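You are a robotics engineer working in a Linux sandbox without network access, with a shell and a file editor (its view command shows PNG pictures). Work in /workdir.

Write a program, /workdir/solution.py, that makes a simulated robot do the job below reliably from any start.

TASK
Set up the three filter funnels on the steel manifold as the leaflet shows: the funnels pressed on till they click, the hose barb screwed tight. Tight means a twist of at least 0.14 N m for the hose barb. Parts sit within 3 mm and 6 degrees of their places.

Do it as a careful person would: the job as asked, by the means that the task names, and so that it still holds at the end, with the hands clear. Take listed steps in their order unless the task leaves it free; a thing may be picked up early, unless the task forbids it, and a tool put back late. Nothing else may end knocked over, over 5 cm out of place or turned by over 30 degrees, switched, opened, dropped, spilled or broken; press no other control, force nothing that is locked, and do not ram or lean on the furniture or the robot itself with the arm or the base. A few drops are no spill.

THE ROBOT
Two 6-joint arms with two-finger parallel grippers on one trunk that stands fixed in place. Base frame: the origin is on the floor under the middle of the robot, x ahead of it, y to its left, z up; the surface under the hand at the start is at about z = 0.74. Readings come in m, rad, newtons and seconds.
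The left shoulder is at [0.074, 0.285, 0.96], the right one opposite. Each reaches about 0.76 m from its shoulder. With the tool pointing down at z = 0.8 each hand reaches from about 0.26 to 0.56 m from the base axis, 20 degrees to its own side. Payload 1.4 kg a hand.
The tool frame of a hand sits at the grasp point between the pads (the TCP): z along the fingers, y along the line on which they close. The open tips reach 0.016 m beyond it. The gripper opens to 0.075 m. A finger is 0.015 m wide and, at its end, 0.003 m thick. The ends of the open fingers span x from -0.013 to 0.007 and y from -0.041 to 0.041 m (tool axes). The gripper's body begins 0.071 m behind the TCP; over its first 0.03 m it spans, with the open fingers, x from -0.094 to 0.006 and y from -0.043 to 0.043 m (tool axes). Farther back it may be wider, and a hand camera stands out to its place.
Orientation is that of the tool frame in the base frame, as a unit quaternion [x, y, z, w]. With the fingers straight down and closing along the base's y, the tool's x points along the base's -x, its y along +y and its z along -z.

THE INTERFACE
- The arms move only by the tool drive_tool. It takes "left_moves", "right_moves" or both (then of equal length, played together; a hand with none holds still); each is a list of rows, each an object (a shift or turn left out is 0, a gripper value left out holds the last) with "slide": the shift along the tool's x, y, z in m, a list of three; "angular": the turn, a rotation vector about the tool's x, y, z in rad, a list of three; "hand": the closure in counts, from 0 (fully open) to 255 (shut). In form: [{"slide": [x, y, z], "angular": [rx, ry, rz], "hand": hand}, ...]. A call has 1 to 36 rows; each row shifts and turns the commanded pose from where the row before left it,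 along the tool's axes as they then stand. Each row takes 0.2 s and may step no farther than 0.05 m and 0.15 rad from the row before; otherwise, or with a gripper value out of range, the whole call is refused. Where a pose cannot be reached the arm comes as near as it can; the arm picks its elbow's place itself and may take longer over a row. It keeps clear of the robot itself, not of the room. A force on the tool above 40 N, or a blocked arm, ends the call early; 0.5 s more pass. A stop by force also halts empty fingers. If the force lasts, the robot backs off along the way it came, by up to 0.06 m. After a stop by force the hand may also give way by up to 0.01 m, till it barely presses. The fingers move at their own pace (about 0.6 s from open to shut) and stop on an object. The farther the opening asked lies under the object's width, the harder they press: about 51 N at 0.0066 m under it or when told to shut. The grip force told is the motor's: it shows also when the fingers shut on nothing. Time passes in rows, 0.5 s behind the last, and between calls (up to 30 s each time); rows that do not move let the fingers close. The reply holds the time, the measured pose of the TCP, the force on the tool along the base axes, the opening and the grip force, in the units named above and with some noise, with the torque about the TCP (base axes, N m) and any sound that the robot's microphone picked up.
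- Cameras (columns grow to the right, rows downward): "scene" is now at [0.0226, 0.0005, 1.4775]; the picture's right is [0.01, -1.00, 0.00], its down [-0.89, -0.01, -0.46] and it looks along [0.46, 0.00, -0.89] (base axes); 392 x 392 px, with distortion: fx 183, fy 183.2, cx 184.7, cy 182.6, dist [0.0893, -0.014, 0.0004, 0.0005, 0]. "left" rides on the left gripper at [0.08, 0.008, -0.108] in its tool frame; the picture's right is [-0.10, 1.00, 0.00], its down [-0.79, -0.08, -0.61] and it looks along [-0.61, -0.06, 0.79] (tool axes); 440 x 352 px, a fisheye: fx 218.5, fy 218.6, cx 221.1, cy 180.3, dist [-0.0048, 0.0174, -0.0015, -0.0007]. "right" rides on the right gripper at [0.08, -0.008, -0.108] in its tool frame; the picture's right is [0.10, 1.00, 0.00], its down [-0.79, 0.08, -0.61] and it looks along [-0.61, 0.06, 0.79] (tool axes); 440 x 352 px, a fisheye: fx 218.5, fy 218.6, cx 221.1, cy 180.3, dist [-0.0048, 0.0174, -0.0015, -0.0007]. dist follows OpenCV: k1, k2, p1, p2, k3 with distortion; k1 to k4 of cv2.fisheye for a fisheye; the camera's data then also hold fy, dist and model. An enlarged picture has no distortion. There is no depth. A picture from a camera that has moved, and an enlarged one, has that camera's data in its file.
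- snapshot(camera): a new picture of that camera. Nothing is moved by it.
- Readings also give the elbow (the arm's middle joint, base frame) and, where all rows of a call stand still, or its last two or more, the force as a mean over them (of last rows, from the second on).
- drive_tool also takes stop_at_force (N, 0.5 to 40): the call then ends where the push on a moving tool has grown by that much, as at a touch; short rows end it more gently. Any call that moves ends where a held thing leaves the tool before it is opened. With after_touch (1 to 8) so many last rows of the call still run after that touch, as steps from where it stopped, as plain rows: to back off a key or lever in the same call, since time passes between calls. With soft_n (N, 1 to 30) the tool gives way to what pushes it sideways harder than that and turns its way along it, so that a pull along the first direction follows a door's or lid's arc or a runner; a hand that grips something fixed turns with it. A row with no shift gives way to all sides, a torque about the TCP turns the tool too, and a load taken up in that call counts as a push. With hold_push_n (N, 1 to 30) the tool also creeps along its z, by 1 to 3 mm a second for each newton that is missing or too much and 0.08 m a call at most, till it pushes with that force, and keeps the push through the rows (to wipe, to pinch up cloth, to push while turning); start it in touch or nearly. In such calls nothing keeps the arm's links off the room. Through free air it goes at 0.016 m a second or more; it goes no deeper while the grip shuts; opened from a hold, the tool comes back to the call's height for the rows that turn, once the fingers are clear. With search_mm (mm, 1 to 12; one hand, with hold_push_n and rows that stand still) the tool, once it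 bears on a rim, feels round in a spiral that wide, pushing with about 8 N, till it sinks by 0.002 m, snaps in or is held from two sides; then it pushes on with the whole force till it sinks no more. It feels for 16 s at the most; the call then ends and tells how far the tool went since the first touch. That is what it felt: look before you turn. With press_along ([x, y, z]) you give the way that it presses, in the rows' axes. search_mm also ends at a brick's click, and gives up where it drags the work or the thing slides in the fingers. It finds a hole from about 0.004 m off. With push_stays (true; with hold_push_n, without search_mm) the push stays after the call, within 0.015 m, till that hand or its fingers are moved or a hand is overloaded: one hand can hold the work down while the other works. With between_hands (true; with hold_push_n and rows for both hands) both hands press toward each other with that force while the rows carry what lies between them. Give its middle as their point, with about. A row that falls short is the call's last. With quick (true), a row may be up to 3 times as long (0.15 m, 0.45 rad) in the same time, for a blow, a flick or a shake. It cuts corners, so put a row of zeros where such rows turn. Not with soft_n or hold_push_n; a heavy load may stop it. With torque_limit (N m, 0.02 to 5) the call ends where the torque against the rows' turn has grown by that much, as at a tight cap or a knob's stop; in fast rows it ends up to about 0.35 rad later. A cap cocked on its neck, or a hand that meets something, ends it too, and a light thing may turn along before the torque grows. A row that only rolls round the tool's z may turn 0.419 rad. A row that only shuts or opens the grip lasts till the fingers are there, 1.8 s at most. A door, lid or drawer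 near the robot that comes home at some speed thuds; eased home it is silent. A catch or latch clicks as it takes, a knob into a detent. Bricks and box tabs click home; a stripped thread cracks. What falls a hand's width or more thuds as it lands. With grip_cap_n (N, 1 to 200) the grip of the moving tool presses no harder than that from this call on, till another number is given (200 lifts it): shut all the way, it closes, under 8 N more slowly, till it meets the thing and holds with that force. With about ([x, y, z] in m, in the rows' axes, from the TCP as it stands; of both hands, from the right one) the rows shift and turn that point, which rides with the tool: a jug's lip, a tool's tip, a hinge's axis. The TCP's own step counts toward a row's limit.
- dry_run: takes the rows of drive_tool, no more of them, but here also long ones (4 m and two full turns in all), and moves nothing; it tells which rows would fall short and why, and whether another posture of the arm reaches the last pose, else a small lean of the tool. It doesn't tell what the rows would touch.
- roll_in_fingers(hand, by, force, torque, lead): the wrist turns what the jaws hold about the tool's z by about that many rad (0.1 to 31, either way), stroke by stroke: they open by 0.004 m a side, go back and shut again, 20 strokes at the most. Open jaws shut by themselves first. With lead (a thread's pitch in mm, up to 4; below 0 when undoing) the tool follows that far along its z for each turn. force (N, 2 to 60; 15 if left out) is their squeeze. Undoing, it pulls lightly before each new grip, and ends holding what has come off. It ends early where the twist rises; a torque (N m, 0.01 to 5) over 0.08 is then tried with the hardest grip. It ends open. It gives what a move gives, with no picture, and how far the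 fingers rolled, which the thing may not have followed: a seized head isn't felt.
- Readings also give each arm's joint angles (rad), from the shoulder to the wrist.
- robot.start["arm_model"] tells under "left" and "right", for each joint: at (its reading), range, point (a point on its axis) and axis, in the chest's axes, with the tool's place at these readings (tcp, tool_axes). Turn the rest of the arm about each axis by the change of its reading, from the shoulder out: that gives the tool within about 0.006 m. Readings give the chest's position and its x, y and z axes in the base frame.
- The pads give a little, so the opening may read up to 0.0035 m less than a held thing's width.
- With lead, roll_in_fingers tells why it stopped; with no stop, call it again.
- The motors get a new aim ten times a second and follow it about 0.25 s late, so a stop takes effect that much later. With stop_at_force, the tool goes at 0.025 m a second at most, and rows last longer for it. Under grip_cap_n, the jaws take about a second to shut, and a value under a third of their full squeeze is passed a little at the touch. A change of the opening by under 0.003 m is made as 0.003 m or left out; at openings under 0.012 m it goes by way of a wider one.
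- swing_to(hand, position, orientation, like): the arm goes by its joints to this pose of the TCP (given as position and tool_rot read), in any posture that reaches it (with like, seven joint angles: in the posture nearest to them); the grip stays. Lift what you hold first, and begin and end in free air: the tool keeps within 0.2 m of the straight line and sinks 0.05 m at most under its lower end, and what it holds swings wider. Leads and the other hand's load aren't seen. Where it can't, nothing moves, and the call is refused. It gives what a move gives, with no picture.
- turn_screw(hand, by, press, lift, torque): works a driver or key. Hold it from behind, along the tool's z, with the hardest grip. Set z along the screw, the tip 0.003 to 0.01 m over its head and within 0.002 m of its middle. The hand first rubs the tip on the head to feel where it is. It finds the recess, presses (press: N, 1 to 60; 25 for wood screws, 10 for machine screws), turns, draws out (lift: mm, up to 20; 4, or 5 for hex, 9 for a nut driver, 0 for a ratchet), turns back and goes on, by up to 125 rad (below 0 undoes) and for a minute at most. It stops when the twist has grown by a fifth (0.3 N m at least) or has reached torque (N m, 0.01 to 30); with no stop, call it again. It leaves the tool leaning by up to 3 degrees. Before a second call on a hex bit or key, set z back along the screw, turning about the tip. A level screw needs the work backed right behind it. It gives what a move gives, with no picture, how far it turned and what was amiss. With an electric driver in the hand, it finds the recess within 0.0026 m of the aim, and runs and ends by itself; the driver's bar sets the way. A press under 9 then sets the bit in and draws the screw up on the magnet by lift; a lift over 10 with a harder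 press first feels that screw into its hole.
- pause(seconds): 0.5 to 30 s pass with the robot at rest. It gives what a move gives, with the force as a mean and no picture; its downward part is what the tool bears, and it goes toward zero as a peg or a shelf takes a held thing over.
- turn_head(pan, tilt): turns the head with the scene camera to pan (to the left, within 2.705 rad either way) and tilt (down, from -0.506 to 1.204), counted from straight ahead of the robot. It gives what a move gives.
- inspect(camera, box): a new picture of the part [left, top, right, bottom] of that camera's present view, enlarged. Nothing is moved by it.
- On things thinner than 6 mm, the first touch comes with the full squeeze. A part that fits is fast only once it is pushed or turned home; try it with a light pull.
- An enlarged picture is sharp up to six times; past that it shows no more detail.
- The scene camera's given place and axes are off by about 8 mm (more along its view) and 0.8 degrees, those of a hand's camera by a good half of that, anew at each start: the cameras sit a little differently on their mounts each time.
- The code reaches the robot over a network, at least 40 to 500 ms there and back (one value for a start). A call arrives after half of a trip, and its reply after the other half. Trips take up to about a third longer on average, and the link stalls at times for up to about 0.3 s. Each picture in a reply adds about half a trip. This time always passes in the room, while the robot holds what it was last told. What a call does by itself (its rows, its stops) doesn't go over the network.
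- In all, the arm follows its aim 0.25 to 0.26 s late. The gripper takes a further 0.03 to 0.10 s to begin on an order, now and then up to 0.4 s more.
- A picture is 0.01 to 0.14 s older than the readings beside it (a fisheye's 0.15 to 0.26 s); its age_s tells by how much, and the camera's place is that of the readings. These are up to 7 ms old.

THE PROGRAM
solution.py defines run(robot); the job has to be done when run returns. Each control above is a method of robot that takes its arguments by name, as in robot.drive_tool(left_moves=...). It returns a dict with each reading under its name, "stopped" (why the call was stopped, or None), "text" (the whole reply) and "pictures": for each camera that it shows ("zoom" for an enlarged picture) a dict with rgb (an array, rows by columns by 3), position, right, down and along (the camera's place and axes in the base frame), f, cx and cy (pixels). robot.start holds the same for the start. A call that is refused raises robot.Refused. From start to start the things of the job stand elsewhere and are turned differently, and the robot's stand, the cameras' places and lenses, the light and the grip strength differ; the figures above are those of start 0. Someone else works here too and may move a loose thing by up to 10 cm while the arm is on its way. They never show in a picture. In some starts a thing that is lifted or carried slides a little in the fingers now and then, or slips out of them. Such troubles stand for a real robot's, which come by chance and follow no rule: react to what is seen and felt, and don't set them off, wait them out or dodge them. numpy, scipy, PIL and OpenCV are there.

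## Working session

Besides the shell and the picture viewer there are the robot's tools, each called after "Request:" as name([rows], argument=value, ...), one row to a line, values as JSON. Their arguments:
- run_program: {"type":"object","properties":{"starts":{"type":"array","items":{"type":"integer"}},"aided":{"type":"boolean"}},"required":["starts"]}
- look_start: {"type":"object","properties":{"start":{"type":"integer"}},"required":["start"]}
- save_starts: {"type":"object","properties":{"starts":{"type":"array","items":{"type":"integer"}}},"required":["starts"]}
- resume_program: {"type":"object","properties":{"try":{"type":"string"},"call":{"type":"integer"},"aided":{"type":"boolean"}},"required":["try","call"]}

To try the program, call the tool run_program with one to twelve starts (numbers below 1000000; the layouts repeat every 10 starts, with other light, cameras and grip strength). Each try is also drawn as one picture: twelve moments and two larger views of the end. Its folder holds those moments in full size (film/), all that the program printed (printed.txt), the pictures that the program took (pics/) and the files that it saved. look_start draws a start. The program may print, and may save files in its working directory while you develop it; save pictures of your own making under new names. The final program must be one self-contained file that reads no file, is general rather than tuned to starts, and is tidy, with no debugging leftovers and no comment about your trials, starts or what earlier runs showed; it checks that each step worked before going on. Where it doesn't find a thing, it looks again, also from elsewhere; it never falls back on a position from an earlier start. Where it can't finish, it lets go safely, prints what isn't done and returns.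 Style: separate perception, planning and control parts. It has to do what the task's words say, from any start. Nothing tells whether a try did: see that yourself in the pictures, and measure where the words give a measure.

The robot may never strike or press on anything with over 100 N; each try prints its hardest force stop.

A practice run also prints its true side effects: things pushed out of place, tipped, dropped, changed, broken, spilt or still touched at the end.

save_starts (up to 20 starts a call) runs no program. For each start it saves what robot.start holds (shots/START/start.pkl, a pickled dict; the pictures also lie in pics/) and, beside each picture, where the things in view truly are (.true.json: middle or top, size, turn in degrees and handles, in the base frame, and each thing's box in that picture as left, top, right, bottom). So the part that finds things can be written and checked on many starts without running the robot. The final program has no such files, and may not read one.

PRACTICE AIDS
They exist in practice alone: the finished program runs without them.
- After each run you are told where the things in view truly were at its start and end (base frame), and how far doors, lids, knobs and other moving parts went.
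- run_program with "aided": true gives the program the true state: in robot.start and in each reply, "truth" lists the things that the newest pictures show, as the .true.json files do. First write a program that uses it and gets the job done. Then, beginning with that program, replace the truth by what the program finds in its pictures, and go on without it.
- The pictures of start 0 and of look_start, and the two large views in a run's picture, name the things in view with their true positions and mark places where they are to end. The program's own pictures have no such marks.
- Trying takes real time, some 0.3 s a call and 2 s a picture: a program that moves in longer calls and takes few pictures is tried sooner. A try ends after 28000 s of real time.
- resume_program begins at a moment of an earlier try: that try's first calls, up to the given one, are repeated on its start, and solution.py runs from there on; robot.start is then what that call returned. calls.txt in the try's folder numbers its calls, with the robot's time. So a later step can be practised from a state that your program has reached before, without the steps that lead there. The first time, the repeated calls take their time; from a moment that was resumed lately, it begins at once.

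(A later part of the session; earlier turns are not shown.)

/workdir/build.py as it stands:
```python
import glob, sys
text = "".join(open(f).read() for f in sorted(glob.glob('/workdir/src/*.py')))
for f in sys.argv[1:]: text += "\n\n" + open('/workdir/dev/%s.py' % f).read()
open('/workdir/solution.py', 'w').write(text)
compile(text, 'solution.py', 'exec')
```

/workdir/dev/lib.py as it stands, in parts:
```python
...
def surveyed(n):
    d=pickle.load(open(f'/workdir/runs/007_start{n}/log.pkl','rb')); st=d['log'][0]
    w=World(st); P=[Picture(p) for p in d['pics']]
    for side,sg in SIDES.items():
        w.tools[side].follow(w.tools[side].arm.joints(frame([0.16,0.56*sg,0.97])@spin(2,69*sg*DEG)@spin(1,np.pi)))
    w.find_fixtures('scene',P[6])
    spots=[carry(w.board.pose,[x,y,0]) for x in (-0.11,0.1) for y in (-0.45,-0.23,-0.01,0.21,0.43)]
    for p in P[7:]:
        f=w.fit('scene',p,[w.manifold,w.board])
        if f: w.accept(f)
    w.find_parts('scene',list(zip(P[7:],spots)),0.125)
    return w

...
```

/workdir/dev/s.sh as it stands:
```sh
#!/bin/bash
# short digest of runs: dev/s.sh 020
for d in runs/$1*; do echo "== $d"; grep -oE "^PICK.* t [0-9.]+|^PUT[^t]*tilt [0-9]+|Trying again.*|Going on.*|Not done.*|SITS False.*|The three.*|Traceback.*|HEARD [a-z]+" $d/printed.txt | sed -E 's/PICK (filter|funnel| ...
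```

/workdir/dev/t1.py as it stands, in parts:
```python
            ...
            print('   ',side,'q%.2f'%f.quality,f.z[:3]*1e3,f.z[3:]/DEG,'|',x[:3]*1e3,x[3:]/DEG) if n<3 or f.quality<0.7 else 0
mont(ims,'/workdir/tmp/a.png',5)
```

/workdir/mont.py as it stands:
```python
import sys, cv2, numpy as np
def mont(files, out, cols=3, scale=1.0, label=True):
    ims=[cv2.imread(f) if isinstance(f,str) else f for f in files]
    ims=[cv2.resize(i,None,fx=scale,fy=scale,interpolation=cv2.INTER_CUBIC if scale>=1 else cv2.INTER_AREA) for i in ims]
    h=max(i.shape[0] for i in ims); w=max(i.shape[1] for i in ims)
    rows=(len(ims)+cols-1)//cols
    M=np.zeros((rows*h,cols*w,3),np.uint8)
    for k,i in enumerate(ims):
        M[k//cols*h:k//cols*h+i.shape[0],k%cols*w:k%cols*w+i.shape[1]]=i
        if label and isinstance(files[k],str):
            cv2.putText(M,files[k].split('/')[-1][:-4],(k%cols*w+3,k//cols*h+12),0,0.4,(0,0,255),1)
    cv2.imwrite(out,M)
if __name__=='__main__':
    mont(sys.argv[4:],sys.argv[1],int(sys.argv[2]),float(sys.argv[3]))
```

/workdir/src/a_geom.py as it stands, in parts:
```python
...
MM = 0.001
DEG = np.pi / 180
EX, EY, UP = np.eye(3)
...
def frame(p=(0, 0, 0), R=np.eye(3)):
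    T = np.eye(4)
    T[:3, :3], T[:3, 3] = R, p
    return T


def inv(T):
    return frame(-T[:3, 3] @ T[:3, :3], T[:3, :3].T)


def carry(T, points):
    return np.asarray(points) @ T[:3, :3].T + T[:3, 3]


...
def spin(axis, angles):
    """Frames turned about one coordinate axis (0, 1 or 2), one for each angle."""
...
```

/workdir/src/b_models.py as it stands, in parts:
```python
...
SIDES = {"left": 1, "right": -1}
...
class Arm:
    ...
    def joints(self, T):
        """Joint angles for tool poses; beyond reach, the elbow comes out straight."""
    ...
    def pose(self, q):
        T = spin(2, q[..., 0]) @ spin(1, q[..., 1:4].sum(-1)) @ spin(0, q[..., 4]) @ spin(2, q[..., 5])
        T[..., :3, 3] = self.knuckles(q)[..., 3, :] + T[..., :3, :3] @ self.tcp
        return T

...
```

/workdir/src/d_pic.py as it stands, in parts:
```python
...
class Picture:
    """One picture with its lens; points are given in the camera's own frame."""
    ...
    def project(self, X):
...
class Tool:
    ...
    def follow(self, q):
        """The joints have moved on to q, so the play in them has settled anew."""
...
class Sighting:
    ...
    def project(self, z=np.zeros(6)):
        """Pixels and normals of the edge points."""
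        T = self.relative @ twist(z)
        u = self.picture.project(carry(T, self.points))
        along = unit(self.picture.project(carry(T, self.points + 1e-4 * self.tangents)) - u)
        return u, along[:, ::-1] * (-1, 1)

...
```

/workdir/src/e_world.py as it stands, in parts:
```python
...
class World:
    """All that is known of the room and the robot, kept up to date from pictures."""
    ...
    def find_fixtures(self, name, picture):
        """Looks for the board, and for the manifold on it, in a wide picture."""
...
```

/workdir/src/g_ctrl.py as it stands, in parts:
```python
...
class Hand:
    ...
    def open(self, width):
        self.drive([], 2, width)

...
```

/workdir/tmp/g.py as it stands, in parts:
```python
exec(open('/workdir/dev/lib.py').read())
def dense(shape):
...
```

Request:
run_program(starts=[30,31,32,36])

```text
start 30: the program ran to its end; ended at 623 s after 291 calls; force stops 0; side effects: none; picture: runs/030_start30/film.png
truly, at the start (base frame, m): filter base middle [0.492, -0.213, 0.769], turned -90.0 degrees; filter support middle [0.253, 0.174, 0.75], turned -9.0 degrees; funnel lid middle [0.541, 0.265, 0.76], turned 136.0 degrees; filter base middle [0.368, -0.216, 0.769], turned 66.0 degrees; filter support middle [0.325, -0.066, 0.757], turned -177.0 degrees; funnel lid middle [0.285, 0.355, 0.76], turned 65.0 degrees; filter base middle [0.264, -0.25, 0.769], turned 64.0 degrees; filter support middle [0.37, 0.18, 0.757], turned 91.0 degrees; funnel lid middle [0.381, 0.274, 0.76], turned 131.0 degrees; filter funnel middle [0.415, -0.376, 0.768], turned 171.0 degrees; filter funnel middle [0.504, -0.411, 0.768], turned -106.0 degrees; filter funnel middle [0.284, -0.365, 0.773], turned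 -85.0 degrees; hose barb middle [0.465, 0.462, 0.753], turned -106.0 degrees; blue work board middle [0.427, 0.03, 0.75], turned -90.0 degrees; steel manifold middle [0.477, 0.03, 0.778], turned -90.0 degrees
truly, at the end (base frame, m): filter base middle [0.477, 0.145, 0.812], turned -59.0 degrees; filter support middle [0.253, 0.174, 0.75], turned -9.0 degrees; funnel lid middle [0.541, 0.265, 0.76], turned 136.0 degrees; filter base middle [0.702, -0.169, 0.761], turned 28.0 degrees; filter support middle [0.325, -0.066, 0.757], turned -177.0 degrees; funnel lid middle [0.285, 0.355, 0.76], turned 65.0 degrees; filter base middle [0.477, 0.045, 0.812], turned 4.0 degrees; filter support middle [0.37, 0.18, 0.757], turned 91.0 degrees; funnel lid middle [0.381, 0.274, 0.76], turned 131.0 degrees; filter funnel middle [0.415, -0.376, 0.768], turned 171.0 degrees; filter funnel middle [0.504, -0.411, 0.768], turned -106.0 degrees; filter funnel middle [0.289, -0.364, 0.773], turned -39.0 degrees; hose barb middle [0.465, 0.462, 0.753], turned -106.0 degrees
 right 
      confirm 162 filter base False 
      confirm 162 filter base False 
      confirm 162 filter base False 
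   pic 163 right | all q0.84 s2 | all q0.85 s0 
   pic 164 right 
      confirm 164 filter base False 
      confirm 164 filter base False 
      confirm 164 filter base False 
      confirm 164 filter base False 
   pic 165 left | all q0.95 s0 | all q0.89 s0 | all q0.95 s0 
   pic 166 left 
   pic 167 left | all q0.96 s2 | all q0.95 s0 
   pic 168 left 
      confirm 168 filter base False Trying again: a filter base wasn't found.
 <snap 7>  <snap 8> Not done: dev time cap

                                                                                                                                                                                                                                                                                                                                                                                                                                                                                                                                                                                                                                                                                                                                                                                                                                                                                                                                                                                                                                                                                                                                                                                                                                                                                                                                                                                                                                                                                                                                                                                                                                                                                                                                                                                                                                                                                                                                                                            .

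start 31: the program ran to its end; ended at 1297 s after 529 calls; force stops 0; side effects: none; picture: runs/030_start31/film.png
truly, at the start (base frame, m): filter base middle [0.492, -0.313, 0.769], turned -90.0 degrees; filter support middle [0.305, 0.011, 0.758], turned -116.0 degrees; funnel lid middle [0.492, 0.175, 0.76], turned -90.0 degrees; filter base middle [0.384, -0.353, 0.769], turned -103.0 degrees; filter support middle [0.263, -0.13, 0.757], turned -89.0 degrees; funnel lid middle [0.399, 0.175, 0.76], turned -90.0 degrees; filter base middle [0.284, -0.288, 0.769], turned 99.0 degrees; filter support middle [0.32, -0.212, 0.757], turned 45.0 degrees; funnel lid middle [0.291, 0.2, 0.76], turned -36.0 degrees; filter funnel middle [0.482, -0.463, 0.773], turned -91.0 degrees; filter funnel middle [0.389, -0.503, 0.768], turned -151.0 degrees; filter funnel middle [0.306, -0.405, 0.783], turned -90.0 degrees; hose barb middle [0.512, 0.27, 0.761], turned -147.0 degrees; blue work board middle [0.427, -0.07, 0.75], turned -90.0 degrees; steel manifold middle [0.477, -0.07, 0.778], turned -90.0 degrees
truly, at the end (base frame, m): filter base middle [0.477, 0.045, 0.811], turned -95.0 degrees; funnel lid middle [0.477, -0.054, 0.901], turned -144.0 degrees; filter base middle [0.477, -0.055, 0.811], turned -118.0 degrees; funnel lid middle [0.478, -0.156, 0.901], turned -61.0 degrees; filter base middle [0.478, -0.155, 0.811], turned 54.0 degrees; funnel lid middle [0.477, 0.045, 0.901], turned 9.0 degrees; filter funnel middle [0.478, -0.155, 0.86], turned -132.0 degrees; filter funnel middle [0.477, -0.055, 0.86], turned 172.0 degrees; filter funnel middle [0.477, 0.045, 0.86], turned 0.0 degrees; hose barb middle [0.478, -0.227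, 0.816], turned -33.0 degrees
b q0.79 s0 t1.00 h 0.3 
    shut  45 F [-0.1 -0.1  0.3] w24.6 [-1 -2  7 -8 -1  0] M -0.00 M 0.08 M 0.14 M 0.29 M 0.23 
    press off [2.9 0.3 1.1] tilt [-0.9 -0.1] 0 F [-1.6 -0.5  0.4] w24.6 [ 0 -4 -2 -7  1  1]  <snap 34> 
   pic 155 scene | all q0.92 s4 |  lid q0.95 s0 t1.00 h -0.6 
    SITS True [-0.4 -0.4 -0.6] [-0.3  0.1] 
   pic 156 scene | all q0.92 s4 |  lid q0.96 s0 t1.00 h -0.6 
    SITS True [-0.5  0.5 -0.6] [-0.2  0.1] 
   pic 157 scene | all q0.91 s2 |  lid q0.93 s0 t1.00 h -0.5 
    SITS True [-0.8  0.4 -0.5] [-0.0 -0.0] The three funnels are set up and the hose barb is tight.

                                                                                                                                                                                                                                                                                                                                                                                                                                                                                                                                                                                                                                                                                                                                                                                                                                                                                                                                                                                                                                                                                                                                                                                                                                                                                                                                                                                                                                                                                                                                                                                                                                                                                                                                                                                                                                           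                                                                                                                                 .

start 32: the program ran to its end; ended at 205 s after 117 calls; force stops 0; side effects: none; picture: runs/030_start32/film.png
truly, at the start (base frame, m): filter base middle [0.514, -0.293, 0.769], turned 15.0 degrees; filter support middle [0.332, 0.213, 0.757], turned 170.0 degrees; funnel lid middle [0.492, 0.175, 0.76], turned -90.0 degrees; filter base middle [0.42, -0.33, 0.769], turned 5.0 degrees; filter support middle [0.31, -0.067, 0.757], turned 108.0 degrees; funnel lid middle [0.331, 0.289, 0.76], turned 138.0 degrees; filter base middle [0.341, -0.351, 0.769], turned -157.0 degrees; filter support middle [0.33, -0.444, 0.757], turned -161.0 degrees; funnel lid middle [0.251, 0.061, 0.758], turned 81.0 degrees; filter funnel middle [0.483, -0.498, 0.768], turned 172.0 degrees; filter funnel middle [0.476, -0.416, 0.776], turned 116.0 degrees; filter funnel middle [0.351, -0.214, 0.776], turned -25.0 degrees; hose barb middle [0.46, 0.263, 0.761], turned -124.0 degrees; blue work board middle [0.427, -0.07, 0.75], turned -90.0 degrees; steel manifold middle [0.477, -0.07, 0.778], turned -90.0 degrees
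truly, at the end (base frame, m): filter base middle [0.477, 0.045, 0.812], turned 75.0 degrees; filter support middle [0.332, 0.213, 0.757], turned 170.0 degrees; funnel lid middle [0.492, 0.175, 0.76], turned -90.0 degrees; filter base middle [0.604, -0.168, 0.767], turned 135.0 degrees; filter support middle [0.31, -0.067, 0.757], turned 108.0 degrees; funnel lid middle [0.331, 0.289, 0.76], turned 138.0 degrees; filter base middle [0.477, -0.055, 0.812], turned -106.0 degrees; filter support middle [0.33, -0.444, 0.757], turned -161.0 degrees; funnel lid middle [0.251, 0.061, 0.758], turned 81.0 degrees; filter funnel middle [0.483, -0.498, 0.768], turned 172.0 degrees; filter funnel middle [0.479, -0.415, 0.776], turned 32.0 degrees; filter funnel middle [0.352, -0.211, 0.776], turned 59.0 degrees; hose barb middle [0.462, 0.262, 0.761], turned -43.0 degrees
way was found to bring a filter base to its place.
 <snap 25>  <snap 26> Trying again: no way was found to bring a filter base to its place.
 <snap 27>  <snap 28> Trying again: no way was found to bring a filter base to its place.
 <snap 29> Not done: filter base in its place, filter support in its place, filter support in its place, filter support in its place, filter funnel in its place, filter funnel in its place, filter funnel in its place, funnel lid in its place, funnel lid in its place, funnel lid in its place, hose barb in its place, hose barb screwed tight, last check of the lids.

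                                                                                                                                                                                                                                                                                                                                                                                                                                                                                                                                                                                                                                                                                                                                                                                                                                                                                                                                                                                                                                                                                                                                                                                                                                                                                                                                                                                                                                                                                                                                                                                                                                                                                                                                                                                                                                                                                                                                                                            .

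start 36: the program ran to its end; ended at 1466 s after 546 calls; force stops 0; side effects: none; picture: runs/030_start36/film.png
truly, at the start (base frame, m): filter base middle [0.559, -0.242, 0.769], turned 100.0 degrees; filter support middle [0.423, 0.122, 0.757], turned -107.0 degrees; funnel lid middle [0.61, 0.207, 0.76], turned -65.0 degrees; filter base middle [0.425, -0.265, 0.769], turned -98.0 degrees; filter support middle [0.38, -0.014, 0.757], turned 179.0 degrees; funnel lid middle [0.308, 0.066, 0.76], turned 93.0 degrees; filter base middle [0.33, -0.238, 0.769], turned -170.0 degrees; filter support middle [0.438, -0.115, 0.757], turned -4.0 degrees; funnel lid middle [0.321, 0.265, 0.76], turned -15.0 degrees; filter funnel middle [0.593, -0.346, 0.776], turned -10.0 degrees; filter funnel middle [0.416, -0.534, 0.768], turned 71.0 degrees; filter funnel middle [0.34, -0.411, 0.773], turned -37.0 degrees; hose barb middle [0.487, 0.348, 0.761], turned 4.0 degrees; blue work board middle [0.477, -0.02, 0.75], turned -90.0 degrees; steel manifold middle [0.527, -0.02, 0.778], turned -90.0 degrees
truly, at the end (base frame, m): filter base middle [0.53, -0.004, 0.811], turned -159.0 degrees; funnel lid middle [0.53, -0.004, 0.901], turned -88.0 degrees; filter base middle [0.532, -0.105, 0.811], turned -140.0 degrees; funnel lid middle [0.531, -0.105, 0.901], turned 54.0 degrees; filter base middle [0.529, 0.095, 0.811], turned -106.0 degrees; funnel lid middle [0.528, 0.096, 0.901], turned 1.0 degrees; filter funnel middle [0.532, -0.105, 0.86], turned -149.0 degrees; filter funnel middle [0.529, 0.095, 0.86], turned 44.0 degrees; filter funnel middle [0.53, -0.004, 0.86], turned 157.0 degrees; hose barb middle [0.533, -0.176, 0.816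], turned 103.0 degrees
0 h 0.4 
    shut  45 F [ 0.1 -0.1 -0.0] w24.6 [  1   2 -10  14   1   0] M 0.04 M 0.06 M 0.16 M 0.35 M 0.13 M 0.42 
    press off [ 2.4 -0.6  0.4] tilt [-0.5  0.2] 0 F [ 0.7  0.5 -0.1] w24.6 [ 0 -3 -3 -9 -1 -1]  <snap 36> 
   pic 160 scene | all q0.87 s7 |  lid q0.89 s0 t1.00 h -0.8 
    SITS True [-1.1  0.5 -0.8] [-0.2  0.2] 
   pic 161 scene | all q0.88 s3 |  lid q0.89 s0 t1.00 h -0.6 
    SITS True [-0.5  0.2 -0.6] [-0.2  0.2] 
   pic 162 scene | all q0.88 s3 |  lid q0.91 s0 t1.00 h -0.5 
    SITS True [-0.4  0.5 -0.5] [-0.2  0.0] The three funnels are set up and the hose barb is tight.

                                                                                                                                                                                                                                                                                                                                                                                                                                                                                                                                                                                                                                                                                                                                                                                                                                                                                                                                                                                                                                                                                                                                                                                                                                                                                                                                                                                                                                                                                                                                                                                                                                                                                                                                                                                                                                                  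                                                                                                                          .
```

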